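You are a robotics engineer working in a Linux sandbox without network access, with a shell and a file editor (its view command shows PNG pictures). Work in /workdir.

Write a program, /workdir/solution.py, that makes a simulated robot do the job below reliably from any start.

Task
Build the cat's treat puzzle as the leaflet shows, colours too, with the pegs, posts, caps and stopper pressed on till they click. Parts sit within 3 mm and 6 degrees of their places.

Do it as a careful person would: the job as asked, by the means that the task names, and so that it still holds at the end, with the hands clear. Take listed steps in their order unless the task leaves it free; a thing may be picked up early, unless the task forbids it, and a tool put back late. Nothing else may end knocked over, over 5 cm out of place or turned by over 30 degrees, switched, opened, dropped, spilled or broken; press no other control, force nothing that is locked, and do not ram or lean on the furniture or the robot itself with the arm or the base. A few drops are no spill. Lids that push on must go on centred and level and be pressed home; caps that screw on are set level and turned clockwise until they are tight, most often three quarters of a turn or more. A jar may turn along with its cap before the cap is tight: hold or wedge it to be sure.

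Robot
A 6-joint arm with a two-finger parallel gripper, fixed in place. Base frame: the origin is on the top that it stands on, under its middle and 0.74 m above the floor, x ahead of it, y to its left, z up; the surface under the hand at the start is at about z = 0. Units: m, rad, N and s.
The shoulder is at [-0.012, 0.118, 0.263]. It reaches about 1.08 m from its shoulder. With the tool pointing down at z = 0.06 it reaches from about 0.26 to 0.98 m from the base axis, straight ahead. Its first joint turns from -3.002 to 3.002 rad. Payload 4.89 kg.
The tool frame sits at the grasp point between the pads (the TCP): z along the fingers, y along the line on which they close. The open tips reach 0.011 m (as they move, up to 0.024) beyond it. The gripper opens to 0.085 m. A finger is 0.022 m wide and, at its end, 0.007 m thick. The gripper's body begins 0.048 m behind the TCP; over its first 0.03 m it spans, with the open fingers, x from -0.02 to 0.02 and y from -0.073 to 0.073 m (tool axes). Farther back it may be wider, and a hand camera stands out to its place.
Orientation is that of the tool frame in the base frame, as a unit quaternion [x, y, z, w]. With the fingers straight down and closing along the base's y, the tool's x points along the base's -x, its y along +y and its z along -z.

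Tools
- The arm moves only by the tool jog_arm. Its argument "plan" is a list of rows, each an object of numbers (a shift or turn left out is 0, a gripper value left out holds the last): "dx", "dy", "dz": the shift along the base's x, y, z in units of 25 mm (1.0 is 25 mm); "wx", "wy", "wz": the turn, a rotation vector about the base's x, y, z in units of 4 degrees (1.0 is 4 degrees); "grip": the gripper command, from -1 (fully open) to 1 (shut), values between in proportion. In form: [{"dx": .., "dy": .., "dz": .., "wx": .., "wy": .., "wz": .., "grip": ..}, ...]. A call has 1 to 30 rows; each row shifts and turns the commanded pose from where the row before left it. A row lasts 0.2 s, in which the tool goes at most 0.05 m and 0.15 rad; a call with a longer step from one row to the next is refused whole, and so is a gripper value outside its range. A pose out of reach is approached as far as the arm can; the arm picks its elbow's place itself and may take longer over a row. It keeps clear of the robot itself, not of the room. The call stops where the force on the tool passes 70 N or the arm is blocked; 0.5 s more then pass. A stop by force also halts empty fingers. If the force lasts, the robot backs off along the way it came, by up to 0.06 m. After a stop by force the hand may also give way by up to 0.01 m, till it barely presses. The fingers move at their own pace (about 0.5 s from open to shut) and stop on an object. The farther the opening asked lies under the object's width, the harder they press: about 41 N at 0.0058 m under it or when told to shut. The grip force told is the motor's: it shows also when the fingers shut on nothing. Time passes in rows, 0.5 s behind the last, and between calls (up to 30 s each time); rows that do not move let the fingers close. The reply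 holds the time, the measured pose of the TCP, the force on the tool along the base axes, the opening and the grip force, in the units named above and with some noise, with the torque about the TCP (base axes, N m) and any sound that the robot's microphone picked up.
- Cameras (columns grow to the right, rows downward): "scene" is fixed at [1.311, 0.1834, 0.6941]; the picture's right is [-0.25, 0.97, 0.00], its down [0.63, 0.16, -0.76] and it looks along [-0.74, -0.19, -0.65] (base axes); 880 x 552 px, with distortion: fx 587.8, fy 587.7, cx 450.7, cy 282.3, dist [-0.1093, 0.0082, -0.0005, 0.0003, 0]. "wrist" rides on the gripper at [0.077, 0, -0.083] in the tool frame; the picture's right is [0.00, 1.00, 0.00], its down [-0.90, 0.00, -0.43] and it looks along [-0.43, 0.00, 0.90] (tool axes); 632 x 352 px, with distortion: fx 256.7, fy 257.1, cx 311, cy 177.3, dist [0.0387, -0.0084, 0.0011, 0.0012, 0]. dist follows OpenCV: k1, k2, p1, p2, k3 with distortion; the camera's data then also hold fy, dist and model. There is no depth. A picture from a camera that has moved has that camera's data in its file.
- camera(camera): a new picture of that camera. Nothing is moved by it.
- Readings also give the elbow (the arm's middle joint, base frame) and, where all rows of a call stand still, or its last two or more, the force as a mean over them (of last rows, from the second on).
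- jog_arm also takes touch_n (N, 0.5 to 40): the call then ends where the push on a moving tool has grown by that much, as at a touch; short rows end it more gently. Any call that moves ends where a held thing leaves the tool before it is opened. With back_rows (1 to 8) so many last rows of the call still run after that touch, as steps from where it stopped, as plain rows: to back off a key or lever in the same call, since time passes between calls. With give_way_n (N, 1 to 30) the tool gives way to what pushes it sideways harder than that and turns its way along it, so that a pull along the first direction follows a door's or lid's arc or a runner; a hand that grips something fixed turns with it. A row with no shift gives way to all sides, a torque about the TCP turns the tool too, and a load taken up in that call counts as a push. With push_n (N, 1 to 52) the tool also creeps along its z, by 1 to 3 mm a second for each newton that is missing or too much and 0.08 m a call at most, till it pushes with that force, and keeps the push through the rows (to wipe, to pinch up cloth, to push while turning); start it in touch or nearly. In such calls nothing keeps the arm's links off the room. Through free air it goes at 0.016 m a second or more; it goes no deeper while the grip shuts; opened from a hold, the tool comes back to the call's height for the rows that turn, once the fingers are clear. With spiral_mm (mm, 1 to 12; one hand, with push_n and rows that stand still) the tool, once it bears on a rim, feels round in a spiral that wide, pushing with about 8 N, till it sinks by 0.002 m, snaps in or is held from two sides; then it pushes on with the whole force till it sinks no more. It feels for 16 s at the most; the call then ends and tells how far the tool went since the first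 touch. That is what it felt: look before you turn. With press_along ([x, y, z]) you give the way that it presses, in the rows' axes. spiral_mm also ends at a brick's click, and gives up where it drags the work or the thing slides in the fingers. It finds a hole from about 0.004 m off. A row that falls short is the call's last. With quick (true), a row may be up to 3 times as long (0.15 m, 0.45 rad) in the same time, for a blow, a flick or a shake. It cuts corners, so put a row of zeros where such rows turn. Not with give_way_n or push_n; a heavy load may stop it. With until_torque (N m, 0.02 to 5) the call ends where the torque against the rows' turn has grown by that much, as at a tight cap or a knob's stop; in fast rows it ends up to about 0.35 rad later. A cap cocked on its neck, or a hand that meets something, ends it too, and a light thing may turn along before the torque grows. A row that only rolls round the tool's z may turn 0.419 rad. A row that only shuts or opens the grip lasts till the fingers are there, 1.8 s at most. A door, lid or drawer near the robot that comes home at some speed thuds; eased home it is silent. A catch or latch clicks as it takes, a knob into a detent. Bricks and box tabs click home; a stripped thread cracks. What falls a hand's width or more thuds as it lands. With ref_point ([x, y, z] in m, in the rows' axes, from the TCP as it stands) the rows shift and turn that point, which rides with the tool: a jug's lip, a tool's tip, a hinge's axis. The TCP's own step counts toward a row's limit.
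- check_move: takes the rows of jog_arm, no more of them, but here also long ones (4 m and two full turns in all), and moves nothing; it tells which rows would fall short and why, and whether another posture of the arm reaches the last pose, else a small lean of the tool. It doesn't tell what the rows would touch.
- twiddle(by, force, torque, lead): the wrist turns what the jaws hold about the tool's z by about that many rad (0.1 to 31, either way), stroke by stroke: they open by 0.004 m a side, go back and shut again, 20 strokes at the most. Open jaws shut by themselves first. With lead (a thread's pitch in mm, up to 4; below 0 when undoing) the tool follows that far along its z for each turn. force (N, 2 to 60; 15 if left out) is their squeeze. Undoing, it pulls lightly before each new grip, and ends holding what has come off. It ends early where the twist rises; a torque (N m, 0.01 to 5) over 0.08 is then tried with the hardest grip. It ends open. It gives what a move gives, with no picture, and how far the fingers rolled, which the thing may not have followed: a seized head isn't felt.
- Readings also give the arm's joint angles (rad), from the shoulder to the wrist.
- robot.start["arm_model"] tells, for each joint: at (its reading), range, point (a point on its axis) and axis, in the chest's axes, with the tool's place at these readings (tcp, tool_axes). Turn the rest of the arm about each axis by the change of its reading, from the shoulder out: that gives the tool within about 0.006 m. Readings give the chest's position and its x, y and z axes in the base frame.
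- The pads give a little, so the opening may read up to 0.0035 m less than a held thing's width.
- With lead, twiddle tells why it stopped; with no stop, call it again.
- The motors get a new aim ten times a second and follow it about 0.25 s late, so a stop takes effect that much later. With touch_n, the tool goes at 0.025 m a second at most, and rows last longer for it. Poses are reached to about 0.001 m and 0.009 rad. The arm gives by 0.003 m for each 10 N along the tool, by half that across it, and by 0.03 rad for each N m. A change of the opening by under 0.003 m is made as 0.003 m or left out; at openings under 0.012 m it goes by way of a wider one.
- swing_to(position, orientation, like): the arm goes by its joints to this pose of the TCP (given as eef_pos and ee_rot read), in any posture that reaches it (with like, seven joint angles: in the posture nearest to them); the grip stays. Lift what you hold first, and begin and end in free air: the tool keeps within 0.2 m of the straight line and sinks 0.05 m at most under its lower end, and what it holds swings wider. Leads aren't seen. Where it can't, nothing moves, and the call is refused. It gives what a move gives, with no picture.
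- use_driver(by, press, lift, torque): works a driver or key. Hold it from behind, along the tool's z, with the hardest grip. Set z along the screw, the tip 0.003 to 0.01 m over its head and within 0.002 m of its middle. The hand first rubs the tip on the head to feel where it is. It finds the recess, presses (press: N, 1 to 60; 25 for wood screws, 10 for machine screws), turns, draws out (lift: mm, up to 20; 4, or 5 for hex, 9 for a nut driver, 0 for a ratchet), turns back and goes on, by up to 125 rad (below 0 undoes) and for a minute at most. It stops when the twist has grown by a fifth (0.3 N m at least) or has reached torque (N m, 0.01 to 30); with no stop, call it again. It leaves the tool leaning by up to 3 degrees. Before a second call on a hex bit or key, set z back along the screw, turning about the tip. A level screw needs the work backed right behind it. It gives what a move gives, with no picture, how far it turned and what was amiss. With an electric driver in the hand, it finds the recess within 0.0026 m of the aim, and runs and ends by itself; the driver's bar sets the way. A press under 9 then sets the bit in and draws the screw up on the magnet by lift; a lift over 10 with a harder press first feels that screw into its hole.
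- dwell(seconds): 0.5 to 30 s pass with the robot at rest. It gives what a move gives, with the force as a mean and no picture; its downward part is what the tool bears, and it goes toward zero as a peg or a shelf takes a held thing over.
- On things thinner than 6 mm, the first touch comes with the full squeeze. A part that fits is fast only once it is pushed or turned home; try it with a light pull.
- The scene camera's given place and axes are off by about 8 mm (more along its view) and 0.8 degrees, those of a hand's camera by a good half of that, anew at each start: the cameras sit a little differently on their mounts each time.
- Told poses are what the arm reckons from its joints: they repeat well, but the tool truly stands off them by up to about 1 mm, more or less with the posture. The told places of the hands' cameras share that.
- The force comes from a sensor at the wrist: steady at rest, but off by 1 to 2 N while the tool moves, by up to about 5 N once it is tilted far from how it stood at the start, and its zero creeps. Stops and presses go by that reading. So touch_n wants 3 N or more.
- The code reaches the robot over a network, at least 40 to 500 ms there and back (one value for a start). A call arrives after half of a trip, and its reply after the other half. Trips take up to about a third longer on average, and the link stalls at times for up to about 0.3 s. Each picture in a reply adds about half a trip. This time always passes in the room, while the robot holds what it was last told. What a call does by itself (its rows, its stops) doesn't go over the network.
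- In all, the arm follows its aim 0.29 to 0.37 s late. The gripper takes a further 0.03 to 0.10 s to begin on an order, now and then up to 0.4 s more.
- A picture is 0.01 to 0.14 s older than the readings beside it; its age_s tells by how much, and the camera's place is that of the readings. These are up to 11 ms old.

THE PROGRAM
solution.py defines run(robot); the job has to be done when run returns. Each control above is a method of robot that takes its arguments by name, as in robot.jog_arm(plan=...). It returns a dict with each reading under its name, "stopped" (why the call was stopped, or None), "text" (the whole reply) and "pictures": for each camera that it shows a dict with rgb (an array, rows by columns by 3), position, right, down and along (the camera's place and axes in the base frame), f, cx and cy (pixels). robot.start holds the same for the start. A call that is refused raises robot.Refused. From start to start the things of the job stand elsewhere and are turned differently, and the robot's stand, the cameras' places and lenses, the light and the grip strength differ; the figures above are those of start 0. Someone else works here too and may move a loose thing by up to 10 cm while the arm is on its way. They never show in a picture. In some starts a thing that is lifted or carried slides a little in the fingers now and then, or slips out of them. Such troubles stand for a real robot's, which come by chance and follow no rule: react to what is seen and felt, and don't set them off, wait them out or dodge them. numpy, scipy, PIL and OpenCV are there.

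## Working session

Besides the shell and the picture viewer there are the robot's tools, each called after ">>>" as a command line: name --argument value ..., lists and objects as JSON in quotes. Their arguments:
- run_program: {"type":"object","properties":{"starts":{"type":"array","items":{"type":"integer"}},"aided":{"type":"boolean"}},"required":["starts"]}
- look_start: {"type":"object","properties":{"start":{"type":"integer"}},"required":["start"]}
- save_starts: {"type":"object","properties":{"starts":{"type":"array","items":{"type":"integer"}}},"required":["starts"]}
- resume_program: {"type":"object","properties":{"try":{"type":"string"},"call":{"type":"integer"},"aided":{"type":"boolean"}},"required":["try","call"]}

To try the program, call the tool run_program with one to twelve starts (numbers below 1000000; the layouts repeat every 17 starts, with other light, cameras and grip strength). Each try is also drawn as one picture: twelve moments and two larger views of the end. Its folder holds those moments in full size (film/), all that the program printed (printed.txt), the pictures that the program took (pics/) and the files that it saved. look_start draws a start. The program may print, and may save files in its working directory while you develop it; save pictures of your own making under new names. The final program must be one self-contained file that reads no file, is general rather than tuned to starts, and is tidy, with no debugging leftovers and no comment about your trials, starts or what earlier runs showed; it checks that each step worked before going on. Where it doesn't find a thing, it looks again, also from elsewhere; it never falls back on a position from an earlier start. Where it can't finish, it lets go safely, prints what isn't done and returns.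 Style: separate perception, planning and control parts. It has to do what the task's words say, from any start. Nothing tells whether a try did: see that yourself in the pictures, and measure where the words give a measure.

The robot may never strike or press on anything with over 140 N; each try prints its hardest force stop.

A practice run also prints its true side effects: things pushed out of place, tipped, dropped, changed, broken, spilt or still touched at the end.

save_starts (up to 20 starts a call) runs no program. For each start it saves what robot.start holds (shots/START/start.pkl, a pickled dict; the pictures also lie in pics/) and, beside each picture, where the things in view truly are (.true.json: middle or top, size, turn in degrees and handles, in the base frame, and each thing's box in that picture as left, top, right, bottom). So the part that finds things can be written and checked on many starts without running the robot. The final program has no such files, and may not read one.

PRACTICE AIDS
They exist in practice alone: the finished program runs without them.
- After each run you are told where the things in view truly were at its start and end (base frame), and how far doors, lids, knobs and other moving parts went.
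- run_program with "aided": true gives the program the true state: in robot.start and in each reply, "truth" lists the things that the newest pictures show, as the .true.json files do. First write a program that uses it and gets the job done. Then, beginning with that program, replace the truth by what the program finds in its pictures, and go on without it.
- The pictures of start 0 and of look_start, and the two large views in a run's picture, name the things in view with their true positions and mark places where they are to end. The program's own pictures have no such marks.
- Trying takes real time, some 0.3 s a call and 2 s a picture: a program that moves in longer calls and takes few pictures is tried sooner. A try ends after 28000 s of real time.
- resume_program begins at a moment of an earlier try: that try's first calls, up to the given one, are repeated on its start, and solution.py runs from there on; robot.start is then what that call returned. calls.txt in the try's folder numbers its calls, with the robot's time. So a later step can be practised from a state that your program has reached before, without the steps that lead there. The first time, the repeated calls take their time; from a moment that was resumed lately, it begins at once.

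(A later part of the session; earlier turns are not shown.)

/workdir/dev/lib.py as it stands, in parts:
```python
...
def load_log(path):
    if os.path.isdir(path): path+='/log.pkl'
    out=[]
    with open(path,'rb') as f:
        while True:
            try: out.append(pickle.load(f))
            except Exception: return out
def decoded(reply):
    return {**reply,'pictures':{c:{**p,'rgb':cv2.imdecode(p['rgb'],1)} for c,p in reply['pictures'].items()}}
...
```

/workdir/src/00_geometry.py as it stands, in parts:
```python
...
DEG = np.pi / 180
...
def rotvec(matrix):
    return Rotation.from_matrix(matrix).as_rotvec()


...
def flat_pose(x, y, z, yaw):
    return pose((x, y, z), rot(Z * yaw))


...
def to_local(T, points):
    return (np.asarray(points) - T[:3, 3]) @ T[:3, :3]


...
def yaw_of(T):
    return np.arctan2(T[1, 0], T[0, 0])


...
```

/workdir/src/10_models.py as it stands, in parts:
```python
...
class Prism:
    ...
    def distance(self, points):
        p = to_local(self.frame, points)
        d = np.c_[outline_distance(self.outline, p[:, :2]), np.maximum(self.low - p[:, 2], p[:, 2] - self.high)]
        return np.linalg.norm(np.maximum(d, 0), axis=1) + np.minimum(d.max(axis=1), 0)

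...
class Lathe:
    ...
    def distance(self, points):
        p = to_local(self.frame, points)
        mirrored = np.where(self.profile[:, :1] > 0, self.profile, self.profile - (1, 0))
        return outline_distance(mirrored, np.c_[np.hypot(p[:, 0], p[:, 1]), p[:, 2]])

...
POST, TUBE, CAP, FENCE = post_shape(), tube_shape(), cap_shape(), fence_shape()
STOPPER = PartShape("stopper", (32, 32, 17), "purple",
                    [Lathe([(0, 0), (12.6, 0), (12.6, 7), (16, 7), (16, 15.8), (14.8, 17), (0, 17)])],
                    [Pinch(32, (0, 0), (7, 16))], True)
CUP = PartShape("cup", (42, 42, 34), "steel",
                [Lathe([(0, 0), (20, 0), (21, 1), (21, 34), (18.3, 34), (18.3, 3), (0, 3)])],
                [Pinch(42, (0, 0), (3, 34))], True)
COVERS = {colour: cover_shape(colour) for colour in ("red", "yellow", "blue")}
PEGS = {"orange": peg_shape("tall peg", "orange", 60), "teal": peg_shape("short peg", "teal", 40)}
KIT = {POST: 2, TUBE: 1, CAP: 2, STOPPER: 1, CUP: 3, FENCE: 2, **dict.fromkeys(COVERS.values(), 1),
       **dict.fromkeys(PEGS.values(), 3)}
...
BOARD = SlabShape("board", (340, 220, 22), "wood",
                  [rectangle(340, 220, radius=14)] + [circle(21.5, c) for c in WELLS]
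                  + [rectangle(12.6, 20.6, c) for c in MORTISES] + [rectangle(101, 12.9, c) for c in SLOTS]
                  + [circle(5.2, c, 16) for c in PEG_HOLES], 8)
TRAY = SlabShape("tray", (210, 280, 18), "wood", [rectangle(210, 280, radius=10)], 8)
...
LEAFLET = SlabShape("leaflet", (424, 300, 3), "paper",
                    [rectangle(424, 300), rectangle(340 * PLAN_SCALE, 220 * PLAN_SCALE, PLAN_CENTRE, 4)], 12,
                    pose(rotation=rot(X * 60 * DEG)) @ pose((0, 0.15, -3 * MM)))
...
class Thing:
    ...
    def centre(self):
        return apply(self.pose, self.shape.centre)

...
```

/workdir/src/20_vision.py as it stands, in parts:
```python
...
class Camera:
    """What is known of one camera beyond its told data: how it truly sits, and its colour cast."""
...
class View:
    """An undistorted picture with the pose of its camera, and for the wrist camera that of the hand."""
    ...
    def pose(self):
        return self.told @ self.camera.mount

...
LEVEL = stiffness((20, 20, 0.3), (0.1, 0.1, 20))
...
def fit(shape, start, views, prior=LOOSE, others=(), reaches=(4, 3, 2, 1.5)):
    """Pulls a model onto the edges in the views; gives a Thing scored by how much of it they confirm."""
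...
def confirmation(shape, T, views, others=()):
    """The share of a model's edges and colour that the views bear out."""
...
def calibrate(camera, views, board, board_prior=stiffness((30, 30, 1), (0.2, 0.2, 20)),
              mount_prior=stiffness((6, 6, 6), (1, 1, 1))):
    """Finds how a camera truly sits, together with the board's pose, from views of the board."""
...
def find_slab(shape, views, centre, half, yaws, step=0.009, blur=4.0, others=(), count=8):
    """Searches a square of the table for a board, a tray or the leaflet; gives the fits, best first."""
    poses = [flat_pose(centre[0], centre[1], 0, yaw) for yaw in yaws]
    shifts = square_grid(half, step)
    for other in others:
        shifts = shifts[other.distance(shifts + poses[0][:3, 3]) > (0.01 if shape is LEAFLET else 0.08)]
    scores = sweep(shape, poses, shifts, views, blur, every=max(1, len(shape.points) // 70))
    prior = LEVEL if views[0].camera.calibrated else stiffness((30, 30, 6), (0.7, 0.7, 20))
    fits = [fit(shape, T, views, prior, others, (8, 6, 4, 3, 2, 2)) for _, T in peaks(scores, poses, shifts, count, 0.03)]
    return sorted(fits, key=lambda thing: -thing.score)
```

>>> run_program --starts '[0,1,2,4,6,7,9,10,12,13,15,16]' --aided true

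```text
start 0: the program ran to its end; ended at 86 s after 37 calls; force stops 0; side effects: none; picture: runs/012_start0/film.png
truly, at the start (base frame, m): cat puzzle board middle [0.608, -0.071, 0.011], turned 45.0 degrees; treat cup middle [0.307, -0.33, 0.035], turned 46.0 degrees; red cup cover middle [0.262, -0.158, 0.013], turned 115.0 degrees; treat cup middle [0.346, -0.285, 0.035], turned 145.0 degrees; yellow cup cover middle [0.382, -0.088, 0.013], turned -140.0 degrees; treat cup middle [0.414, -0.208, 0.035], turned -72.0 degrees; blue cup cover middle [0.212, -0.21, 0.013], turned -176.0 degrees; wavy fence middle [0.902, 0.072, 0.026], turned 45.0 degrees; wavy fence middle [0.866, 0.107, 0.026], turned 45.0 degrees; treat tube middle [0.866, 0.209, 0.05], turned 31.0 degrees; tall peg middle [0.544, -0.36, 0.008], turned -70.0 degrees; short peg middle [0.369, -0.371, 0.026], turned 46.0 degrees; tall peg middle [0.41, -0.327, 0.036], turned 46.0 degrees; short peg middle [0.449, -0.365, 0.026], turned 46.0 degrees; tall peg middle [0.452, -0.284, 0.036], turned 46.0 degrees; short peg middle [0.491, -0.321, 0.026], turned 46.0 degrees
truly, at the end (base frame, m): cat puzzle board middle [0.608, -0.071, 0.011], turned 45.0 degrees; yellow cup cover middle [0.382, -0.088, 0.013], turned -140.0 degrees; wavy fence middle [0.902, 0.072, 0.026], turned 45.0 degrees; wavy fence middle [0.866, 0.107, 0.026], turned 45.0 degrees; treat tube middle [0.866, 0.209, 0.05], turned 31.0 degrees; tall peg middle [0.544, -0.36, 0.008], turned -70.0 degrees; short peg middle [0.369, -0.371, 0.026], turned 46.0 degrees; short peg middle [0.449, -0.365, 0.026], turned 46.0 degrees; forked post middle [0.712, 0.096, 0.045], turned -145.0 degrees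; forked post middle [0.815, 0.137, 0.049], turned 45.0 degrees; tube stopper middle [0.805, 0.253, 0.02], turned 45.0 degrees; post cap middle [0.779, 0.085, 0.025], turned 66.0 degrees; post cap middle [0.751, 0.2, 0.025], turned 45.0 degrees; spinner board middle [0.822, 0.151, 0.009], turned 45.0 degrees
[4] board 0.9416152164342643 [ 0.61 -0.07  0.01] 44.969860867081174
[11] calibrated 0.9503199165185164 [ 0.61 -0.07  0.  ] [-2.94  7.5   3.44]
[12] leaflet [0.56 0.46 0.43 0.4  0.   0.   0.   0.  ] [ 31.38 219.11  -2.44]
[12] tray 0.71 [ -1.72 314.37  -2.28] 91
[12] tray 0.71 [308.63   4.53  -3.6 ] 0
[21] calibrated 0.9495395943194366 [ 0.61 -0.07  0.  ] [-1.09  6.03  4.79]
calls 37 real 109s waited 72s began 18:40:37

start 1: the program ran to its end; ended at 85 s after 35 calls; force stops 0; side effects: none; picture: runs/012_start1/film.png
truly, at the start (base frame, m): cat puzzle board middle [0.375, -0.434, 0.011], turned 2.0 degrees; treat cup middle [-0.001, -0.41, 0.035], turned 0.0 degrees; red cup cover middle [0.072, -0.327, 0.031], turned 0.0 degrees; treat cup middle [0.077, -0.428, 0.035], turned -60.0 degrees; yellow cup cover middle [0.141, -0.311, 0.031], turned -141.0 degrees; treat cup middle [0.145, -0.41, 0.035], turned 0.0 degrees; blue cup cover middle [-0.001, -0.327, 0.031], turned 0.0 degrees; wavy fence middle [0.703, -0.547, 0.026], turned 0.0 degrees; wavy fence middle [0.702, -0.497, 0.026], turned 0.0 degrees; treat tube middle [0.771, -0.407, 0.05], turned 179.0 degrees; tall peg middle [0.012, -0.537, 0.036], turned 0.0 degrees; short peg middle [0.012, -0.483, 0.026], turned 0.0 degrees; tall peg middle [0.016, -0.588, 0.008], turned -105.0 degrees; short peg middle [0.072, -0.537, 0.026], turned 0.0 degrees; tall peg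 middle [0.132, -0.483, 0.036], turned 0.0 degrees; short peg middle [0.072, -0.483, 0.026], turned 76.0 degrees
truly, at the end (base frame, m): cat puzzle board middle [0.375, -0.434, 0.011], turned 2.0 degrees; treat cup middle [-0.001, -0.41, 0.035], turned 0.0 degrees; red cup cover middle [0.072, -0.327, 0.031], turned 0.0 degrees; treat cup middle [0.077, -0.428, 0.035], turned -60.0 degrees; yellow cup cover middle [0.141, -0.311, 0.031], turned -141.0 degrees; treat cup middle [0.145, -0.41, 0.035], turned 0.0 degrees; blue cup cover middle [-0.001, -0.327, 0.031], turned 0.0 degrees; wavy fence middle [0.703, -0.547, 0.026], turned 0.0 degrees; wavy fence middle [0.702, -0.497, 0.026], turned 0.0 degrees; treat tube middle [0.771, -0.407, 0.05], turned 179.0 degrees; tall peg middle [0.012, -0.537, 0.036], turned 0.0 degrees; short peg middle [0.012, -0.483, 0.026], turned 0.0 degrees; tall peg middle [0.016, -0.588, 0.008], turned -105.0 degrees; short peg middle [0.072, -0.537, 0.026], turned 0.0 degrees; tall peg middle [0.132, -0.483, 0.036], turned 0.0 degrees; short peg middle [0.072, -0.483, 0.026], turned 76.0 degrees
[4] board 0.9316939318391144 [ 0.38 -0.43  0.  ] 1.1858591441377615
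[10] calibrated 0.9458347509874402 [ 0.37 -0.43  0.  ] [-1.31  1.38  1.95]
[11] leaflet [0.66 0.49 0.47 0.42 0.36 0.3  0.25 0.24] [100.55 186.25  -0.73]
[11] tray 0.88 [-302.37   16.96   -0.18] -2
[11] tray 0.83 [ 32.79 285.51  -1.2 ] 89
[19] calibrated 0.950436966961486 [ 0.37 -0.43 -0.  ] [-3.22 -0.14  3.78]
calls 35 real 109s waited 71s began 18:40:45

start 2: the program ran to its end; ended at 84 s after 35 calls; force stops 0; side effects: none; picture: runs/012_start2/film.png
truly, at the start (base frame, m): cat puzzle board middle [0.492, -0.438, 0.011], turned 2.0 degrees; treat cup middle [0.099, -0.46, 0.035], turned 0.0 degrees; red cup cover middle [0.172, -0.377, 0.031], turned 0.0 degrees; treat cup middle [0.172, -0.46, 0.035], turned 0.0 degrees; yellow cup cover middle [0.245, -0.377, 0.031], turned 0.0 degrees; treat cup middle [0.245, -0.46, 0.035], turned 0.0 degrees; blue cup cover middle [0.105, -0.321, 0.021], turned -50.0 degrees; wavy fence middle [0.788, -0.587, 0.026], turned 0.0 degrees; wavy fence middle [0.788, -0.537, 0.026], turned 0.0 degrees; treat tube middle [0.883, -0.459, 0.05], turned 154.0 degrees; tall peg middle [0.112, -0.587, 0.036], turned 0.0 degrees; short peg middle [0.112, -0.533, 0.026], turned 0.0 degrees; tall peg middle [0.293, -0.597, 0.008], turned -169.0 degrees; short peg middle [0.162, -0.627, 0.009], turned 7.0 degrees; tall peg middle [0.232, -0.533, 0.036], turned 0.0 degrees; short peg middle [0.232, -0.587, 0.026], turned 0.0 degrees
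truly, at the end (base frame, m): cat puzzle board middle [0.484, -0.409, 0.011], turned 2.0 degrees; treat cup middle [0.099, -0.46, 0.035], turned 0.0 degrees; red cup cover middle [0.172, -0.377, 0.031], turned 0.0 degrees; treat cup middle [0.172, -0.46, 0.035], turned 0.0 degrees; yellow cup cover middle [0.245, -0.377, 0.031], turned 0.0 degrees; treat cup middle [0.245, -0.46, 0.035], turned 0.0 degrees; blue cup cover middle [0.105, -0.321, 0.021], turned -50.0 degrees; wavy fence middle [0.788, -0.587, 0.026], turned 0.0 degrees; wavy fence middle [0.788, -0.537, 0.026], turned 0.0 degrees; treat tube middle [0.883, -0.459, 0.05], turned 154.0 degrees; tall peg middle [0.112, -0.587, 0.036], turned 0.0 degrees; short peg middle [0.112, -0.533, 0.026], turned 0.0 degrees; tall peg middle [0.293, -0.597, 0.008], turned -169.0 degrees; short peg middle [0.162, -0.627, 0.009], turned 7.0 degrees; tall peg middle [0.232, -0.533, 0.036], turned 0.0 degrees; short peg middle [0.232, -0.587, 0.026], turned 0.0 degrees
[4] board 0.9009268193018718 [ 0.5  -0.44  0.  ] 1.731129129450356
[10] calibrated 0.9090075716307476 [ 0.49 -0.44  0.  ] [2.46 0.05 0.32]
[11] leaflet [0.5  0.39 0.34 0.28 0.26 0.22 0.21 0.19] [ 70.58 184.45  -1.78]
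[11] tray 0.9 [-320.5   -28.04   -0.35] -2
[11] tray 0.89 [294.97 -44.99  -2.62] 178
[19] calibrated 0.6079491086901507 [ 0.49 -0.44  0.  ] [ 2.17 -1.09  1.27]
calls 35 real 115s waited 75s began 18:40:18

start 4: the program ran to its end; ended at 86 s after 37 calls; force stops 0; side effects: none; picture: runs/012_start4/film.png
truly, at the start (base frame, m): cat puzzle board middle [0.583, -0.031, 0.011], turned 49.0 degrees; treat cup middle [0.211, -0.232, 0.017], turned 174.0 degrees; red cup cover middle [0.241, -0.156, 0.013], turned 78.0 degrees; treat cup middle [0.376, -0.274, 0.035], turned 45.0 degrees; yellow cup cover middle [0.369, -0.164, 0.031], turned 45.0 degrees; treat cup middle [0.428, -0.223, 0.035], turned 45.0 degrees; blue cup cover middle [0.266, -0.267, 0.031], turned 45.0 degrees; wavy fence middle [0.915, 0.086, 0.026], turned 46.0 degrees; wavy fence middle [0.879, 0.12, 0.026], turned 46.0 degrees; treat tube middle [0.985, 0.155, 0.05], turned -46.0 degrees; tall peg middle [0.424, -0.407, 0.036], turned 45.0 degrees; short peg middle [0.385, -0.368, 0.026], turned 45.0 degrees; tall peg middle [0.428, -0.326, 0.036], turned 45.0 degrees; short peg middle [0.43, -0.464, 0.009], turned 24.0 degrees; tall peg middle [0.47, -0.284, 0.036], turned 45.0 degrees; short peg middle [0.494, -0.393, 0.009], turned -43.0 degrees
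truly, at the end (base frame, m): cat puzzle board middle [0.583, -0.031, 0.011], turned 49.0 degrees; treat cup middle [0.211, -0.232, 0.017], turned 174.0 degrees; red cup cover middle [0.241, -0.156, 0.013], turned 78.0 degrees; treat cup middle [0.376, -0.274, 0.035], turned 45.0 degrees; yellow cup cover middle [0.369, -0.164, 0.031], turned 45.0 degrees; treat cup middle [0.428, -0.223, 0.035], turned 45.0 degrees; blue cup cover middle [0.266, -0.267, 0.031], turned 45.0 degrees; wavy fence middle [0.915, 0.086, 0.026], turned 46.0 degrees; wavy fence middle [0.879, 0.12, 0.026], turned 46.0 degrees; treat tube middle [0.985, 0.155, 0.05], turned -46.0 degrees; tall peg middle [0.424, -0.407, 0.036], turned 45.0 degrees; short peg middle [0.385, -0.368, 0.026], turned 45.0 degrees; tall peg middle [0.428, -0.326, 0.036], turned 45.0 degrees; short peg middle [0.43, -0.464, 0.009], turned 24.0 degrees; tall peg middle [0.47, -0.284, 0.036], turned 45.0 degrees; short peg middle [0.494, -0.393, 0.009], turned -43.0 degrees
[4] board 0.9396480636629386 [ 0.58 -0.03  0.  ] 48.57204419743279
[11] calibrated 0.9583820872736404 [ 0.58 -0.03  0.  ] [0.26 2.92 1.14]
[12] leaflet [0.64 0.44 0.43 0.39 0.27 0.26 0.22 0.2 ] [ 21.58 179.68   0.32]
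[12] tray 0.94 [-319.99  -20.63    0.62] -3
[12] tray 0.92 [311.95 -59.87  -1.87] -2
[21] calibrated 0.9391302413738055 [ 0.58 -0.03 -0.  ] [0.42 0.81 2.73]
calls 37 real 112s waited 75s began 18:40:38

start 6: the program ran to its end; ended at 75 s after 35 calls; force stops 0; side effects: none; picture: runs/012_start6/film.png
truly, at the start (base frame, m): cat puzzle board middle [0.49, -0.502, 0.011], turned -3.0 degrees; treat cup middle [0.083, -0.441, 0.035], turned -178.0 degrees; red cup cover middle [0.158, -0.383, 0.031], turned -1.0 degrees; treat cup middle [0.157, -0.466, 0.035], turned -1.0 degrees; yellow cup cover middle [0.231, -0.384, 0.031], turned -1.0 degrees; treat cup middle [0.256, -0.475, 0.035], turned -92.0 degrees; blue cup cover middle [0.079, -0.365, 0.031], turned -1.0 degrees; wavy fence middle [0.788, -0.587, 0.026], turned 0.0 degrees; wavy fence middle [0.788, -0.537, 0.026], turned 0.0 degrees; treat tube middle [0.885, -0.565, 0.05], turned 93.0 degrees; tall peg middle [0.095, -0.592, 0.036], turned -1.0 degrees; short peg middle [0.096, -0.538, 0.026], turned -1.0 degrees; tall peg middle [0.156, -0.539, 0.036], turned -1.0 degrees; short peg middle [0.155, -0.593, 0.026], turned -1.0 degrees; tall peg middle [0.216, -0.54, 0.036], turned -1.0 degrees; short peg middle [0.291, -0.597, 0.009], turned -84.0 degrees
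truly, at the end (base frame, m): cat puzzle board middle [0.49, -0.502, 0.011], turned -3.0 degrees; treat cup middle [0.083, -0.441, 0.035], turned -178.0 degrees; red cup cover middle [0.158, -0.383, 0.031], turned -1.0 degrees; treat cup middle [0.157, -0.466, 0.035], turned -1.0 degrees; yellow cup cover middle [0.231, -0.384, 0.031], turned -1.0 degrees; treat cup middle [0.256, -0.475, 0.035], turned -92.0 degrees; blue cup cover middle [0.079, -0.365, 0.031], turned -1.0 degrees; wavy fence middle [0.788, -0.587, 0.026], turned 0.0 degrees; wavy fence middle [0.788, -0.537, 0.026], turned 0.0 degrees; treat tube middle [0.885, -0.565, 0.05], turned 93.0 degrees; tall peg middle [0.095, -0.592, 0.036], turned -1.0 degrees; short peg middle [0.096, -0.538, 0.026], turned -1.0 degrees; tall peg middle [0.156, -0.539, 0.036], turned -1.0 degrees; short peg middle [0.155, -0.593, 0.026], turned -1.0 degrees; tall peg middle [0.216, -0.54, 0.036], turned -1.0 degrees; short peg middle [0.291, -0.597, 0.009], turned -84.0 degrees
[4] board 0.9138580554462917 [ 0.49 -0.5  -0.  ] -3.1350165559017396
[10] calibrated 0.9294131603391053 [ 0.49 -0.5  -0.  ] [ 1.96  1.05 -1.29]
[11] leaflet [0.56 0.34 0.19 0.   0.   0.   0.   0.  ] [ 18.65 242.41   1.35]
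[11] tray 0.87 [294.11  44.46   1.69] 3
[11] tray 0.78 [-332.82    0.92    1.36] 3
[19] calibrated 0.9244607142508398 [ 0.49 -0.5  -0.  ] [ 4.45  2.59 -2.32]
calls 35 real 95s waited 63s began 18:41:04

start 7: the program ran to its end; ended at 61 s after 35 calls; force stops 0; side effects: none; picture: runs/012_start7/film.png
truly, at the start (base frame, m): cat puzzle board middle [0.419, -0.466, 0.011], turned 1.0 degrees; treat cup middle [0.049, -0.46, 0.035], turned 0.0 degrees; red cup cover middle [0.112, -0.295, 0.013], turned -57.0 degrees; treat cup middle [0.122, -0.46, 0.035], turned 0.0 degrees; yellow cup cover middle [0.195, -0.377, 0.031], turned 0.0 degrees; treat cup middle [0.206, -0.454, 0.035], turned 98.0 degrees; blue cup cover middle [0.092, -0.375, 0.031], turned 2.0 degrees; wavy fence middle [0.748, -0.568, 0.026], turned 1.0 degrees; wavy fence middle [0.747, -0.518, 0.026], turned 1.0 degrees; treat tube middle [0.801, -0.45, 0.05], turned 1.0 degrees; tall peg middle [0.241, -0.624, 0.008], turned -7.0 degrees; short peg middle [0.196, -0.632, 0.009], turned -21.0 degrees; tall peg middle [0.122, -0.533, 0.036], turned 0.0 degrees; short peg middle [0.104, -0.637, 0.009], turned -115.0 degrees; tall peg middle [0.182, -0.533, 0.036], turned 0.0 degrees; short peg middle [0.182, -0.587, 0.026], turned 0.0 degrees
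truly, at the end (base frame, m): cat puzzle board middle [0.419, -0.466, 0.011], turned 1.0 degrees; treat cup middle [0.049, -0.46, 0.035], turned 0.0 degrees; red cup cover middle [0.112, -0.295, 0.013], turned -57.0 degrees; treat cup middle [0.122, -0.46, 0.035], turned 0.0 degrees; yellow cup cover middle [0.195, -0.377, 0.031], turned 0.0 degrees; treat cup middle [0.206, -0.454, 0.035], turned 98.0 degrees; blue cup cover middle [0.092, -0.375, 0.031], turned 2.0 degrees; wavy fence middle [0.748, -0.568, 0.026], turned 1.0 degrees; wavy fence middle [0.747, -0.518, 0.026], turned 1.0 degrees; treat tube middle [0.801, -0.45, 0.05], turned 1.0 degrees; tall peg middle [0.241, -0.624, 0.008], turned -7.0 degrees; short peg middle [0.196, -0.632, 0.009], turned -21.0 degrees; tall peg middle [0.122, -0.533, 0.036], turned 0.0 degrees; short peg middle [0.104, -0.637, 0.009], turned -115.0 degrees; tall peg middle [0.182, -0.533, 0.036], turned 0.0 degrees; short peg middle [0.182, -0.587, 0.026], turned 0.0 degrees
[4] board 0.8953318212332334 [ 0.42 -0.47  0.  ] 1.0622786688502646
[10] calibrated 0.9063265857277083 [ 0.42 -0.47  0.  ] [ 1.18 -1.1   0.24]
[11] leaflet [0.58 0.39 0.32 0.27 0.   0.   0.   0.  ] [ 91.28 210.29  -0.57]
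[11] tray 0.89 [-296.51   -2.68   -0.96] -1
[11] tray 0.88 [327.14   3.73  -0.99] 0
[19] calibrated 0.8953122268362721 [ 0.42 -0.47  0.  ] [ 1.01 -2.55 -0.13]
calls 35 real 101s waited 57s began 18:40:14

start 9: the program ran to its end; ended at 56 s after 27 calls; force stops 0; side effects: none; picture: runs/012_start9/film.png
truly, at the start (base frame, m): cat puzzle board middle [0.482, -0.387, 0.011], turned 0.0 degrees; treat cup middle [0.081, -0.491, 0.035], turned 133.0 degrees; red cup cover middle [0.164, -0.229, 0.013], turned -5.0 degrees; treat cup middle [0.171, -0.406, 0.035], turned 2.0 degrees; yellow cup cover middle [0.23, -0.309, 0.031], turned 54.0 degrees; treat cup middle [0.244, -0.403, 0.035], turned 2.0 degrees; blue cup cover middle [0.102, -0.309, 0.031], turned 124.0 degrees; wavy fence middle [0.783, -0.553, 0.026], turned -2.0 degrees; wavy fence middle [0.784, -0.503, 0.026], turned -2.0 degrees; treat tube middle [0.855, -0.438, 0.05], turned 97.0 degrees; tall peg middle [0.24, -0.579, 0.008], turned -114.0 degrees; short peg middle [0.133, -0.578, 0.009], turned 168.0 degrees; tall peg middle [0.174, -0.479, 0.036], turned 2.0 degrees; short peg middle [0.176, -0.533, 0.026], turned 2.0 degrees; tall peg middle [0.234, -0.477, 0.036], turned 2.0 degrees; short peg middle [0.236, -0.531, 0.026], turned 2.0 degrees
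truly, at the end (base frame, m): cat puzzle board middle [0.482, -0.387, 0.011], turned 0.0 degrees; treat cup middle [0.081, -0.491, 0.035], turned 133.0 degrees; red cup cover middle [0.164, -0.229, 0.013], turned -5.0 degrees; treat cup middle [0.171, -0.406, 0.035], turned 2.0 degrees; yellow cup cover middle [0.23, -0.309, 0.031], turned 54.0 degrees; treat cup middle [0.244, -0.403, 0.035], turned 2.0 degrees; blue cup cover middle [0.102, -0.309, 0.031], turned 124.0 degrees; wavy fence middle [0.783, -0.553, 0.026], turned -2.0 degrees; wavy fence middle [0.784, -0.503, 0.026], turned -2.0 degrees; treat tube middle [0.855, -0.438, 0.05], turned 97.0 degrees; tall peg middle [0.24, -0.579, 0.008], turned -114.0 degrees; short peg middle [0.133, -0.578, 0.009], turned 168.0 degrees; tall peg middle [0.174, -0.479, 0.036], turned 2.0 degrees; short peg middle [0.176, -0.533, 0.026], turned 2.0 degrees; tall peg middle [0.234, -0.477, 0.036], turned 2.0 degrees; short peg middle [0.236, -0.531, 0.026], turned 2.0 degrees
[4] board 0.9324770841923439 [ 0.48 -0.38 -0.  ] -0.4348448033702659
[10] calibrated 0.9502254600147839 [ 0.48 -0.39 -0.  ] [-1.09  0.99 -0.6 ]
[11] leaflet [0.7  0.46 0.45 0.41 0.33 0.   0.   0.  ] [ 92.07 168.26   2.3 ]
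[11] tray 0.88 [-308.25  -34.93    2.6 ] 2
[11] tray 0.64 [ 61.35 268.67   1.7 ] 89
[19] calibrated 0.9465143007255505 [ 0.48 -0.39 -0.  ] [-0.09  2.73 -0.65]
[27] no view there is no clear way for the arm
[27] no view there is no clear way for the arm
[27] no view there is no clear way for the arm
[27] no view there is no clear way for the arm
calls 27 real 79s waited 48s began 18:41:05

start 10: the program ran to its end; ended at 84 s after 38 calls; force stops 0; side effects: none; picture: runs/012_start10/film.png
truly, at the start (base frame, m): cat puzzle board middle [0.671, -0.013, 0.011], turned 44.0 degrees; treat cup middle [0.372, -0.26, 0.035], turned 45.0 degrees; red cup cover middle [0.365, -0.15, 0.031], turned 45.0 degrees; treat cup middle [0.571, -0.344, 0.021], turned 44.0 degrees; yellow cup cover middle [0.408, -0.1, 0.031], turned -104.0 degrees; treat cup middle [0.425, -0.196, 0.035], turned 176.0 degrees; blue cup cover middle [0.255, -0.156, 0.013], turned 82.0 degrees; wavy fence middle [1.002, 0.146, 0.026], turned 50.0 degrees; wavy fence middle [0.964, 0.178, 0.026], turned 50.0 degrees; treat tube middle [0.948, 0.263, 0.05], turned 50.0 degrees; tall peg middle [0.471, -0.341, 0.036], turned 45.0 degrees; short peg middle [0.433, -0.303, 0.026], turned 45.0 degrees; tall peg middle [0.507, -0.388, 0.008], turned -64.0 degrees; short peg middle [0.64, -0.265, 0.009], turned 26.0 degrees; tall peg middle [0.518, -0.218, 0.036], turned 45.0 degrees; short peg middle [0.556, -0.256, 0.026], turned 45.0 degrees
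truly, at the end (base frame, m): cat puzzle board middle [0.671, -0.013, 0.011], turned 44.0 degrees; treat cup middle [0.372, -0.26, 0.035], turned 45.0 degrees; red cup cover middle [0.365, -0.15, 0.031], turned 45.0 degrees; treat cup middle [0.571, -0.344, 0.021], turned 44.0 degrees; yellow cup cover middle [0.408, -0.1, 0.031], turned -104.0 degrees; treat cup middle [0.425, -0.196, 0.035], turned 176.0 degrees; blue cup cover middle [0.255, -0.156, 0.013], turned 82.0 degrees; wavy fence middle [1.002, 0.146, 0.026], turned 50.0 degrees; wavy fence middle [0.964, 0.178, 0.026], turned 50.0 degrees; treat tube middle [0.948, 0.263, 0.05], turned 50.0 degrees; tall peg middle [0.471, -0.341, 0.036], turned 45.0 degrees; short peg middle [0.433, -0.303, 0.026], turned 45.0 degrees; tall peg middle [0.507, -0.388, 0.008], turned -64.0 degrees; short peg middle [0.64, -0.265, 0.009], turned 26.0 degrees; tall peg middle [0.518, -0.218, 0.036], turned 45.0 degrees; short peg middle [0.556, -0.256, 0.026], turned 45.0 degrees
[4] board 0.9147029587321733 [ 0.68 -0.01  0.01] 44.47767493163818
[11] calibrated 0.9326316609077973 [ 0.67 -0.01  0.01] [0.52 5.08 3.25]
[12] leaflet [0.53 0.41 0.37 0.31 0.23 0.23 0.22 0.21] [ 89.65 184.32  -5.87]
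[12] tray 0.67 [ 62.74 318.74  -5.78] -4
[12] tray 0.61 [339.07  -3.96  -7.28] 6
[21] calibrated 0.9259285667601256 [ 0.67 -0.01 -0.  ] [ 0.85 -0.81  9.05]
calls 38 real 104s waited 72s began 18:40:42

start 12: the program ran to its end; ended at 67 s after 35 calls; force stops 0; side effects: none; picture: runs/012_start12/film.png
truly, at the start (base frame, m): cat puzzle board middle [0.46, -0.429, 0.011], turned 88.0 degrees; treat cup middle [0.546, -0.761, 0.035], turned 66.0 degrees; red cup cover middle [0.305, -0.756, 0.013], turned 30.0 degrees; treat cup middle [0.426, -0.817, 0.035], turned 159.0 degrees; yellow cup cover middle [0.361, -0.672, 0.031], turned -178.0 degrees; treat cup middle [0.458, -0.679, 0.035], turned 91.0 degrees; blue cup cover middle [0.317, -0.833, 0.02], turned -81.0 degrees; wavy fence middle [0.607, -0.095, 0.026], turned 86.0 degrees; wavy fence middle [0.557, -0.092, 0.026], turned 86.0 degrees; treat tube middle [0.494, -0.032, 0.05], turned 86.0 degrees; tall peg middle [0.586, -0.811, 0.036], turned 91.0 degrees; short peg middle [0.532, -0.812, 0.026], turned 91.0 degrees; tall peg middle [0.629, -0.741, 0.008], turned 7.0 degrees; short peg middle [0.624, -0.667, 0.009], turned -179.0 degrees; tall peg middle [0.531, -0.692, 0.036], turned 91.0 degrees; short peg middle [0.633, -0.625, 0.009], turned -2.0 degrees
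truly, at the end (base frame, m): cat puzzle board middle [0.46, -0.429, 0.011], turned 88.0 degrees; treat cup middle [0.546, -0.761, 0.035], turned 66.0 degrees; red cup cover middle [0.305, -0.756, 0.013], turned 30.0 degrees; treat cup middle [0.426, -0.817, 0.035], turned 159.0 degrees; yellow cup cover middle [0.361, -0.672, 0.031], turned -178.0 degrees; treat cup middle [0.458, -0.679, 0.035], turned 91.0 degrees; blue cup cover middle [0.317, -0.833, 0.02], turned -81.0 degrees; wavy fence middle [0.607, -0.095, 0.026], turned 86.0 degrees; wavy fence middle [0.557, -0.092, 0.026], turned 86.0 degrees; treat tube middle [0.494, -0.032, 0.05], turned 86.0 degrees; tall peg middle [0.586, -0.811, 0.036], turned 91.0 degrees; short peg middle [0.532, -0.812, 0.026], turned 91.0 degrees; tall peg middle [0.629, -0.741, 0.008], turned 7.0 degrees; short peg middle [0.624, -0.667, 0.009], turned -179.0 degrees; tall peg middle [0.531, -0.692, 0.036], turned 91.0 degrees; short peg middle [0.633, -0.625, 0.009], turned -2.0 degrees
[4] board 0.9178312780979847 [ 0.46 -0.43  0.  ] 88.04211624695128
[10] calibrated 0.9298444465640003 [ 0.46 -0.43  0.  ] [0.97 0.45 0.82]
[11] leaflet [0.53 0.42 0.41 0.36 0.34 0.33 0.31 0.26] [ 13.66 199.3   -2.13]
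[11] tray 0.82 [342.97 -24.47  -3.22] -2
[11] tray 0.59 [-24.   295.52  -2.75] 93
[19] calibrated 0.9271782779180305 [ 0.46 -0.43  0.  ] [-0.16 -1.5   2.19]
calls 35 real 110s waited 60s began 18:40:18

start 13: the program ran to its end; ended at 78 s after 36 calls; force stops 0; side effects: none; picture: runs/012_start13/film.png
truly, at the start (base frame, m): cat puzzle board middle [0.479, -0.499, 0.011], turned -3.0 degrees; treat cup middle [0.13, -0.314, 0.025], turned 169.0 degrees; red cup cover middle [0.172, -0.377, 0.031], turned 0.0 degrees; treat cup middle [0.15, -0.448, 0.035], turned 30.0 degrees; yellow cup cover middle [0.215, -0.299, 0.013], turned 6.0 degrees; treat cup middle [0.254, -0.42, 0.035], turned 168.0 degrees; blue cup cover middle [0.099, -0.377, 0.031], turned 0.0 degrees; wavy fence middle [0.807, -0.604, 0.026], turned 1.0 degrees; wavy fence middle [0.807, -0.554, 0.026], turned 1.0 degrees; treat tube middle [0.889, -0.489, 0.05], turned 70.0 degrees; tall peg middle [0.112, -0.587, 0.036], turned 0.0 degrees; short peg middle [0.112, -0.533, 0.026], turned 0.0 degrees; tall peg middle [0.172, -0.533, 0.036], turned 0.0 degrees; short peg middle [0.172, -0.587, 0.026], turned 0.0 degrees; tall peg middle [0.232, -0.533, 0.036], turned 0.0 degrees; short peg middle [0.232, -0.587, 0.026], turned 0.0 degrees
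truly, at the end (base frame, m): cat puzzle board middle [0.479, -0.499, 0.011], turned -3.0 degrees; treat cup middle [0.13, -0.314, 0.025], turned 169.0 degrees; red cup cover middle [0.172, -0.377, 0.031], turned 0.0 degrees; treat cup middle [0.15, -0.448, 0.035], turned 30.0 degrees; yellow cup cover middle [0.215, -0.299, 0.013], turned 6.0 degrees; treat cup middle [0.254, -0.42, 0.035], turned 168.0 degrees; blue cup cover middle [0.099, -0.377, 0.031], turned 0.0 degrees; wavy fence middle [0.807, -0.604, 0.026], turned 1.0 degrees; wavy fence middle [0.807, -0.554, 0.026], turned 1.0 degrees; treat tube middle [0.889, -0.489, 0.05], turned 70.0 degrees; tall peg middle [0.112, -0.587, 0.036], turned 0.0 degrees; short peg middle [0.112, -0.533, 0.026], turned 0.0 degrees; tall peg middle [0.172, -0.533, 0.036], turned 0.0 degrees; short peg middle [0.172, -0.587, 0.026], turned 0.0 degrees; tall peg middle [0.232, -0.533, 0.036], turned 0.0 degrees; short peg middle [0.232, -0.587, 0.026], turned 0.0 degrees
[4] board 0.9423819897110138 [ 0.48 -0.5  -0.01] -2.5810281259692682
[10] calibrated 0.9480923609694604 [ 0.48 -0.5  -0.  ] [ 2.34 -7.7  -4.45]
[11] leaflet [0.84 0.32 0.32 0.31 0.3  0.26 0.24 0.  ] [ 84.19 180.49   4.21]
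[11] tray 0.77 [-305.93    7.11    2.8 ] -177
[11] tray 0.75 [323.36  19.68   4.3 ] -177
[19] calibrated 0.9578833351771847 [ 0.48 -0.5  -0.  ] [ 3.2  -5.44 -7.61]
calls 36 real 113s waited 68s began 18:40:18

start 15: the program ran to its end; ended at 77 s after 37 calls; force stops 0; side effects: none; picture: runs/012_start15/film.png
truly, at the start (base frame, m): cat puzzle board middle [0.608, -0.071, 0.011], turned 45.0 degrees; treat cup middle [0.335, -0.327, 0.035], turned -51.0 degrees; red cup cover middle [0.312, -0.218, 0.031], turned 46.0 degrees; treat cup middle [0.371, -0.276, 0.035], turned 46.0 degrees; yellow cup cover middle [0.363, -0.166, 0.031], turned 46.0 degrees; treat cup middle [0.432, -0.201, 0.035], turned -155.0 degrees; blue cup cover middle [0.26, -0.27, 0.031], turned 46.0 degrees; wavy fence middle [0.93, 0.074, 0.026], turned 44.0 degrees; wavy fence middle [0.895, 0.11, 0.026], turned 44.0 degrees; treat tube middle [0.874, 0.203, 0.05], turned 78.0 degrees; tall peg middle [0.42, -0.408, 0.036], turned 46.0 degrees; short peg middle [0.381, -0.37, 0.026], turned 46.0 degrees; tall peg middle [0.423, -0.327, 0.036], turned 46.0 degrees; short peg middle [0.553, -0.35, 0.009], turned -109.0 degrees; tall peg middle [0.526, -0.259, 0.008], turned 28.0 degrees; short peg middle [0.504, -0.322, 0.026], turned 46.0 degrees
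truly, at the end (base frame, m): cat puzzle board middle [0.608, -0.071, 0.011], turned 45.0 degrees; treat cup middle [0.335, -0.327, 0.035], turned -51.0 degrees; red cup cover middle [0.312, -0.218, 0.031], turned 46.0 degrees; treat cup middle [0.371, -0.276, 0.035], turned 46.0 degrees; yellow cup cover middle [0.363, -0.166, 0.031], turned 46.0 degrees; treat cup middle [0.432, -0.201, 0.035], turned -155.0 degrees; blue cup cover middle [0.26, -0.27, 0.031], turned 46.0 degrees; wavy fence middle [0.93, 0.074, 0.026], turned 44.0 degrees; wavy fence middle [0.895, 0.11, 0.026], turned 44.0 degrees; treat tube middle [0.874, 0.203, 0.05], turned 78.0 degrees; tall peg middle [0.42, -0.408, 0.036], turned 46.0 degrees; short peg middle [0.381, -0.37, 0.026], turned 46.0 degrees; tall peg middle [0.423, -0.327, 0.036], turned 46.0 degrees; short peg middle [0.553, -0.35, 0.009], turned -109.0 degrees; tall peg middle [0.526, -0.259, 0.008], turned 28.0 degrees; short peg middle [0.504, -0.322, 0.026], turned 46.0 degrees
[4] board 0.9112927943317262 [ 0.61 -0.08  0.  ] 44.551756280013336
[11] calibrated 0.9116204978207116 [ 0.61 -0.07  0.  ] [ 3.48 -3.43 -0.19]
[12] leaflet [0.54 0.43 0.4  0.4  0.36 0.27 0.22 0.2 ] [119.62 194.84  -1.04]
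[12] tray 0.92 [331.75 -13.13  -1.41] -1
[12] tray 0.79 [-313.45    7.67   -1.81] 1
[21] calibrated 0.8979162843189098 [ 0.61 -0.07  0.  ] [ 3.77 -5.35  0.89]
calls 37 real 96s waited 69s began 18:41:08

start 16: the program ran to its end; ended at 72 s after 34 calls; force stops 0; side effects: none; picture: runs/012_start16/film.png
truly, at the start (base frame, m): cat puzzle board middle [0.476, -0.485, 0.011], turned -172.0 degrees; treat cup middle [0.092, -0.441, 0.035], turned 82.0 degrees; red cup cover middle [0.155, -0.364, 0.031], turned -116.0 degrees; treat cup middle [0.172, -0.46, 0.035], turned 0.0 degrees; yellow cup cover middle [0.215, -0.295, 0.013], turned -178.0 degrees; treat cup middle [0.245, -0.41, 0.035], turned -83.0 degrees; blue cup cover middle [0.078, -0.318, 0.02], turned 175.0 degrees; wavy fence middle [0.807, -0.596, 0.026], turned 3.0 degrees; wavy fence middle [0.805, -0.547, 0.026], turned 3.0 degrees; treat tube middle [0.857, -0.477, 0.05], turned 3.0 degrees; tall peg middle [0.112, -0.587, 0.036], turned 0.0 degrees; short peg middle [0.172, -0.533, 0.026], turned 103.0 degrees; tall peg middle [0.16, -0.627, 0.008], turned -72.0 degrees; short peg middle [0.172, -0.587, 0.026], turned 0.0 degrees; tall peg middle [0.232, -0.533, 0.036], turned 0.0 degrees; short peg middle [0.213, -0.649, 0.009], turned -74.0 degrees
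truly, at the end (base frame, m): cat puzzle board middle [0.476, -0.485, 0.011], turned -172.0 degrees; treat cup middle [0.092, -0.441, 0.035], turned 82.0 degrees; red cup cover middle [0.155, -0.364, 0.031], turned -116.0 degrees; treat cup middle [0.172, -0.46, 0.035], turned 0.0 degrees; yellow cup cover middle [0.215, -0.295, 0.013], turned -178.0 degrees; treat cup middle [0.245, -0.41, 0.035], turned -83.0 degrees; blue cup cover middle [0.078, -0.318, 0.02], turned 175.0 degrees; wavy fence middle [0.807, -0.596, 0.026], turned 3.0 degrees; wavy fence middle [0.805, -0.547, 0.026], turned 3.0 degrees; treat tube middle [0.857, -0.477, 0.05], turned 3.0 degrees; tall peg middle [0.112, -0.587, 0.036], turned 0.0 degrees; short peg middle [0.172, -0.533, 0.026], turned 103.0 degrees; tall peg middle [0.16, -0.627, 0.008], turned -72.0 degrees; short peg middle [0.172, -0.587, 0.026], turned 0.0 degrees; tall peg middle [0.232, -0.533, 0.036], turned 0.0 degrees; short peg middle [0.213, -0.649, 0.009], turned -74.0 degrees
[4] board 0.8726781368973844 [ 0.47 -0.48  0.  ] -171.7557947860738
[10] calibrated 0.8913245072981476 [ 0.48 -0.48  0.  ] [-1.88  4.14  1.65]
[11] leaflet [0.56 0.39 0.37 0.37 0.28 0.27 0.17 0.  ] [ -65.38 -220.71   -3.69]
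[11] tray 0.85 [299.59 -53.65  -3.19] 172
[11] tray 0.84 [-322.     47.44   -2.07] -6
[11] no view there is no clear way for the arm
[17] calibrated 0.8645350269643717 [ 0.48 -0.48  0.  ] [-1.42  2.09  2.87]
calls 34 real 91s waited 61s began 18:41:08
```

```bash
cd /workdir
cat >> dev/lib.py <<'E'
NAMES={'treat cup':CUP,'red cup cover':COVERS['red'],'yellow cup cover':COVERS['yellow'],'blue cup cover':COVERS['blue'],'wavy fence':FENCE,'treat tube':TUBE,'tall peg':PEGS['orange'],'short peg':PEGS['teal'],'forked post':POST,'tube stopper':STOPPER,'post cap':CAP}
def log_views(L,cam,which='wrist'):
    out=[];r0=L[0][2]
    for i,(n,a,r) in enumerate(L):
        if isinstance(r,str): continue
        if 'eef_pos' in r: r0=r
        if n=='camera' and which in r['pictures']:
            T=pose(r0['eef_pos'],Rotation.from_quat(r0['ee_rot']).as_matrix())
            v=View(decoded(r)['pictures'][which],cam,*((T,round(r0['width'],4)) if which=='wrist' else ()));v.call=i;v.truth=r.get('truth');out.append(v)
    return out
def merged_truth(L):
    out=[]
    for n,a,r in L:
        for t in (r.get('truth') or []) if isinstance(r,dict) else []:
            if not any(o['name']==t['name'] and np.linalg.norm(np.subtract(o['centre'],t['centre']))<.004 for o in out): out.append(t)
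    return out
E
cat > dev/a.py <<'E'
exec(open('/workdir/dev/lib.py').read())
for run in sorted(glob.glob('runs/012_*')):
    L=load_log(run);T=merged_truth(L)
    from collections import Counter
    c=Counter(t['name'] for t in T)
    print(run,{k:v for k,v in c.items() if k not in NAMES or v!=KIT[NAMES[k]]},[k for k in NAMES if k not in c])
    print('    ',[(t['name'],t['tilt'],t['foot_top_z']) for t in T if t['name'] in('post cap','forked post','tube stopper','treat tube','wavy fence') and (t['tilt']>1 or t['foot_top_z'][0]<.003)])
print([t for t in T if t['name'] not in NAMES or 'cap' in t['name']])
E
python dev/a.py
```

```text
runs/012_start0 {'cat puzzle board': 1} ['forked post', 'tube stopper', 'post cap']
     []
runs/012_start1 {'cat puzzle board': 1, 'forked post': 1} ['tube stopper', 'post cap']
     []
runs/012_start10 {'cat puzzle board': 1} ['forked post', 'tube stopper', 'post cap']
     []
runs/012_start12 {'cat puzzle board': 1} ['forked post', 'tube stopper', 'post cap']
     []
runs/012_start13 {'cat puzzle board': 1} ['forked post', 'tube stopper', 'post cap']
     []
runs/012_start15 {'cat puzzle board': 1} ['forked post', 'tube stopper', 'post cap']
     []
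runs/012_start16 {'cat puzzle board': 1} ['forked post', 'tube stopper', 'post cap']
     []
runs/012_start2 {'cat puzzle board': 2} ['forked post', 'tube stopper', 'post cap']
     []
runs/012_start4 {'cat puzzle board': 1} ['forked post', 'tube stopper', 'post cap']
     []
runs/012_start6 {'cat puzzle board': 1} ['forked post', 'tube stopper', 'post cap']
     []
runs/012_start7 {'cat puzzle board': 1} ['forked post', 'tube stopper', 'post cap']
     []
runs/012_start9 {'cat puzzle board': 1} ['forked post', 'tube stopper', 'post cap']
     []
[{'name': 'cat puzzle board', 'centre': [0.482, -0.387, 0.011], 'size': [0.34, 0.22, 0.022], 'yaw': 0.0, 'tilt': 0, 'foot_top_z': [0.0, 0.022]}]
```

```bash
cd /workdir; python - <<'E'
p='/workdir/src/20_vision.py';s=open(p).read()
s=s.replace('''        shifts = shifts[other.distance(shifts + poses[0][:3, 3]) > (0.01 if shape is LEAFLET else 0.08)]
''','''        shifts = shifts[np.linalg.norm(shifts[:, :2] + centre[:2] - other.centre[:2], axis=1) > (0.11 if shape is LEAFLET else 0.2)]
''')
open(p,'w').write(s)
E
cat > dev/mkset.py <<'E'
exec(open('/workdir/dev/lib.py').read())
for run in sys.argv[1:]:
    L=load_log(run);cam=Camera();V=log_views(L,cam);T=merged_truth(L);b=[t for t in T if 'puzzle' in t['name']][-1]
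    B=flat_pose(*b['centre'][:2],0,b['yaw']*DEG)
    use=V[4:] if sum('puzzle' in t['name'] for t in T)>1 else V
    B=calibrate(cam,use,B);B=calibrate(cam,use,flat_pose(*B.pose[:2,3],0,yaw_of(B.pose)))
    leaf=find_slab(LEAFLET,V[:4],B.centre,.45,np.arange(0,360,4)*DEG,others=[B])[0];leaf=fit(LEAFLET,leaf.pose,V[:8],LEVEL)
    slabs=[B,leaf]
    for _ in range(2): slabs.append(find_slab(TRAY,V[:4],B.centre,.5,np.arange(0,180,4)*DEG,.009,3.,slabs)[0])
    slabs[2:]=[fit(TRAY,t.pose,V,LEVEL,[leaf]) for t in slabs[2:]]
    print(run,cam.mount[:3,3]*1e3,rotvec(cam.mount[:3,:3])/DEG,np.array([s.score for s in slabs]),[(to_local(B.pose,s.pose[:3,3])*1e3).round().tolist() for s in slabs[1:]],(B.pose[2,3]*1e3).round(1),rotvec(B.pose[:3,:3])[:2]/DEG)
    print('      per view',np.array([confirmation(BOARD,B.pose,[v],[leaf]) for v in V]))
    pickle.dump((cam.mount,[s.pose for s in slabs]),open(run+'/set.pkl','wb'))
E
cat >> dev/lib.py <<'E'
def load_set(run):
    L=load_log(run);cam=Camera();cam.mount,P=pickle.load(open(run+'/set.pkl','rb'));cam.calibrated=True
    return log_views(L,cam),[Thing(s,p) for s,p in zip((BOARD,LEAFLET,TRAY,TRAY),P)],[t for t in merged_truth(L) if t['name'] in NAMES]
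E
time python dev/mkset.py runs/012_* runs/009_start5
```

```text
runs/012_start0 [-0.41  5.67  6.12] [0.48 0.18 0.01] [0.94 0.72 0.87 0.53] [[35.0, 217.0, 1.0], [308.0, 5.0, -0.0], [-316.0, 16.0, -0.0]] -0.2 [-0.1   0.05]
      per view [0.87 0.94 0.94 0.94 0.89 0.92 0.92 0.51 0.74 0.82 0.89 0.   0.8  0.73 0.79 0.73]
runs/012_start1 [-2.82 -0.24  3.92] [ 0.04  0.62 -0.25] [0.93 0.71 0.9  0.63] [[102.0, 185.0, 2.0], [-302.0, 17.0, 0.0], [326.0, -23.0, 1.0]] -1.2 [-0.03 -0.02]
      per view [0.92 0.92 0.92 0.92 0.9  0.91 0.92 0.   0.   0.   0.59 0.   0.8  0.76 0.8  0.85]
runs/012_start10 [ 0.64 -0.57  8.25] [ 0.53 -0.05  0.38] [0.86 0.66 0.87 0.54] [[86.0, 182.0, 1.0], [336.0, -5.0, -0.0], [-305.0, 17.0, 0.0]] -0.6 [ 0.03 -0.1 ]
      per view [0.9  0.92 0.9  0.89 0.88 0.81 0.9  0.35 0.8  0.   0.   0.68 0.69 0.46 0.73 0.41]
runs/012_start12 [ 0.25 -2.25  3.79] [-0.06 -0.05 -0.2 ] [0.92 0.7  0.85 0.57] [[11.0, 197.0, 2.0], [342.0, -25.0, -0.0], [-315.0, -23.0, -0.0]] -0.5 [-0.09 -0.07]
      per view [0.91 0.91 0.9  0.89 0.88 0.89 0.9  0.8  0.87 0.81 0.86 0.88 0.   0.75 0.86 0.78]
runs/012_start13 [ 2.95 -5.43 -8.18] [-0.35 -0.58  0.31] [0.95 0.76 0.91 0.64] [[84.0, 181.0, 1.0], [-308.0, 8.0, -0.0], [326.0, 19.0, -0.0]] -0.2 [-0.1  -0.03]
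      per view [0.92 0.93 0.94 0.93 0.9  0.92 0.9  0.   0.89 0.78 0.78 0.68 0.88 0.85 0.86 0.8 ]
runs/012_start15 [ 3.33 -5.19  1.83] [-0.24  0.27 -0.39] [0.87 0.53 0.86 0.85] [[102.0, 191.0, 1.0], [332.0, -13.0, -0.0], [-313.0, 7.0, 0.0]] -0.8 [ 0.02 -0.01]
      per view [0.9  0.87 0.89 0.89 0.84 0.81 0.85 0.   0.74 0.59 0.79 0.78 0.63 0.73 0.67 0.67]
runs/012_start16 [-1.48  1.45  4.09] [ 0.13 -0.36 -0.12] [0.84 0.7  0.88 0.85] [[-61.0, -219.0, 2.0], [-322.0, 47.0, -0.0], [299.0, -54.0, -0.0]] -0.4 [-0.   -0.14]
      per view [0.87 0.85 0.91 0.87 0.83 0.7  0.   0.66 0.62 0.6  0.71 0.07 0.72 0.74 0.75]
runs/012_start2 [ 2.49 -2.13  2.38] [-0.29  0.19  0.25] [0.84 0.63 0.84 0.86] [[77.0, 154.0, 1.0], [-313.0, -57.0, -0.0], [302.0, -75.0, 0.0]] -0.7 [0.17 0.02]
      per view [0.07 0.06 0.06 0.04 0.82 0.83 0.88 0.   0.71 0.76 0.78 0.71 0.65 0.71 0.74 0.73]
runs/012_start4 [0.43 0.83 2.68] [ 0.27 -0.13 -0.01] [0.93 0.7  0.92 0.88] [[22.0, 179.0, 3.0], [-320.0, -20.0, -0.0], [312.0, -60.0, -0.0]] -1.2 [-0.01 -0.04]
      per view [0.94 0.91 0.9  0.92 0.88 0.92 0.89 0.43 0.79 0.69 0.82 0.86 0.82 0.8  0.82 0.81]
runs/012_start6 [ 4.1   2.73 -2.56] [-0.08 -0.67  0.16] [0.9  0.68 0.89 0.84] [[18.0, 243.0, 2.0], [296.0, 44.0, -0.0], [-334.0, 1.0, -0.0]] -0.6 [ 0.   -0.04]
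      per view [0.9  0.91 0.9  0.89 0.85 0.86 0.88 0.   0.83 0.68 0.73 0.82 0.74 0.65 0.81 0.55]
runs/012_start7 [ 1.22 -1.91  0.95] [-0.16  0.13 -0.09] [0.86 0.69 0.87 0.86] [[92.0, 210.0, 1.0], [-297.0, -3.0, 0.0], [327.0, 4.0, -0.0]] -0.1 [-0.03 -0.06]
      per view [0.87 0.86 0.89 0.89 0.82 0.86 0.84 0.   0.77 0.1  0.75 0.81 0.65 0.72 0.68 0.72]
runs/012_start9 [-0.4   2.31 -1.66] [-0.12 -0.34 -0.32] [0.94 0.74 0.92 0.6 ] [[92.0, 169.0, 3.0], [-309.0, -35.0, 0.0], [299.0, -54.0, 1.0]] -1.5 [-0.05  0.04]
      per view [0.93 0.92 0.93 0.91 0.88 0.91 0.92 0.   0.21 0.22 0.61 0.  ]
runs/009_start5 [ 5.42  2.03 -2.82] [ 0.08  0.27 -0.16] [0.94 0.66 0.93 0.87] [[-36.0, 237.0, 2.0], [315.0, 40.0, 0.0], [-319.0, 14.0, -0.0]] -1.1 [0.07 0.02]
      per view [0.92 0.93 0.93 0.9  0.9  0.92 0.92 0.73 0.84 0.86 0.87 0.78]
real	1m46.967s
user	3m1.463s
sys	0m1.178s
```

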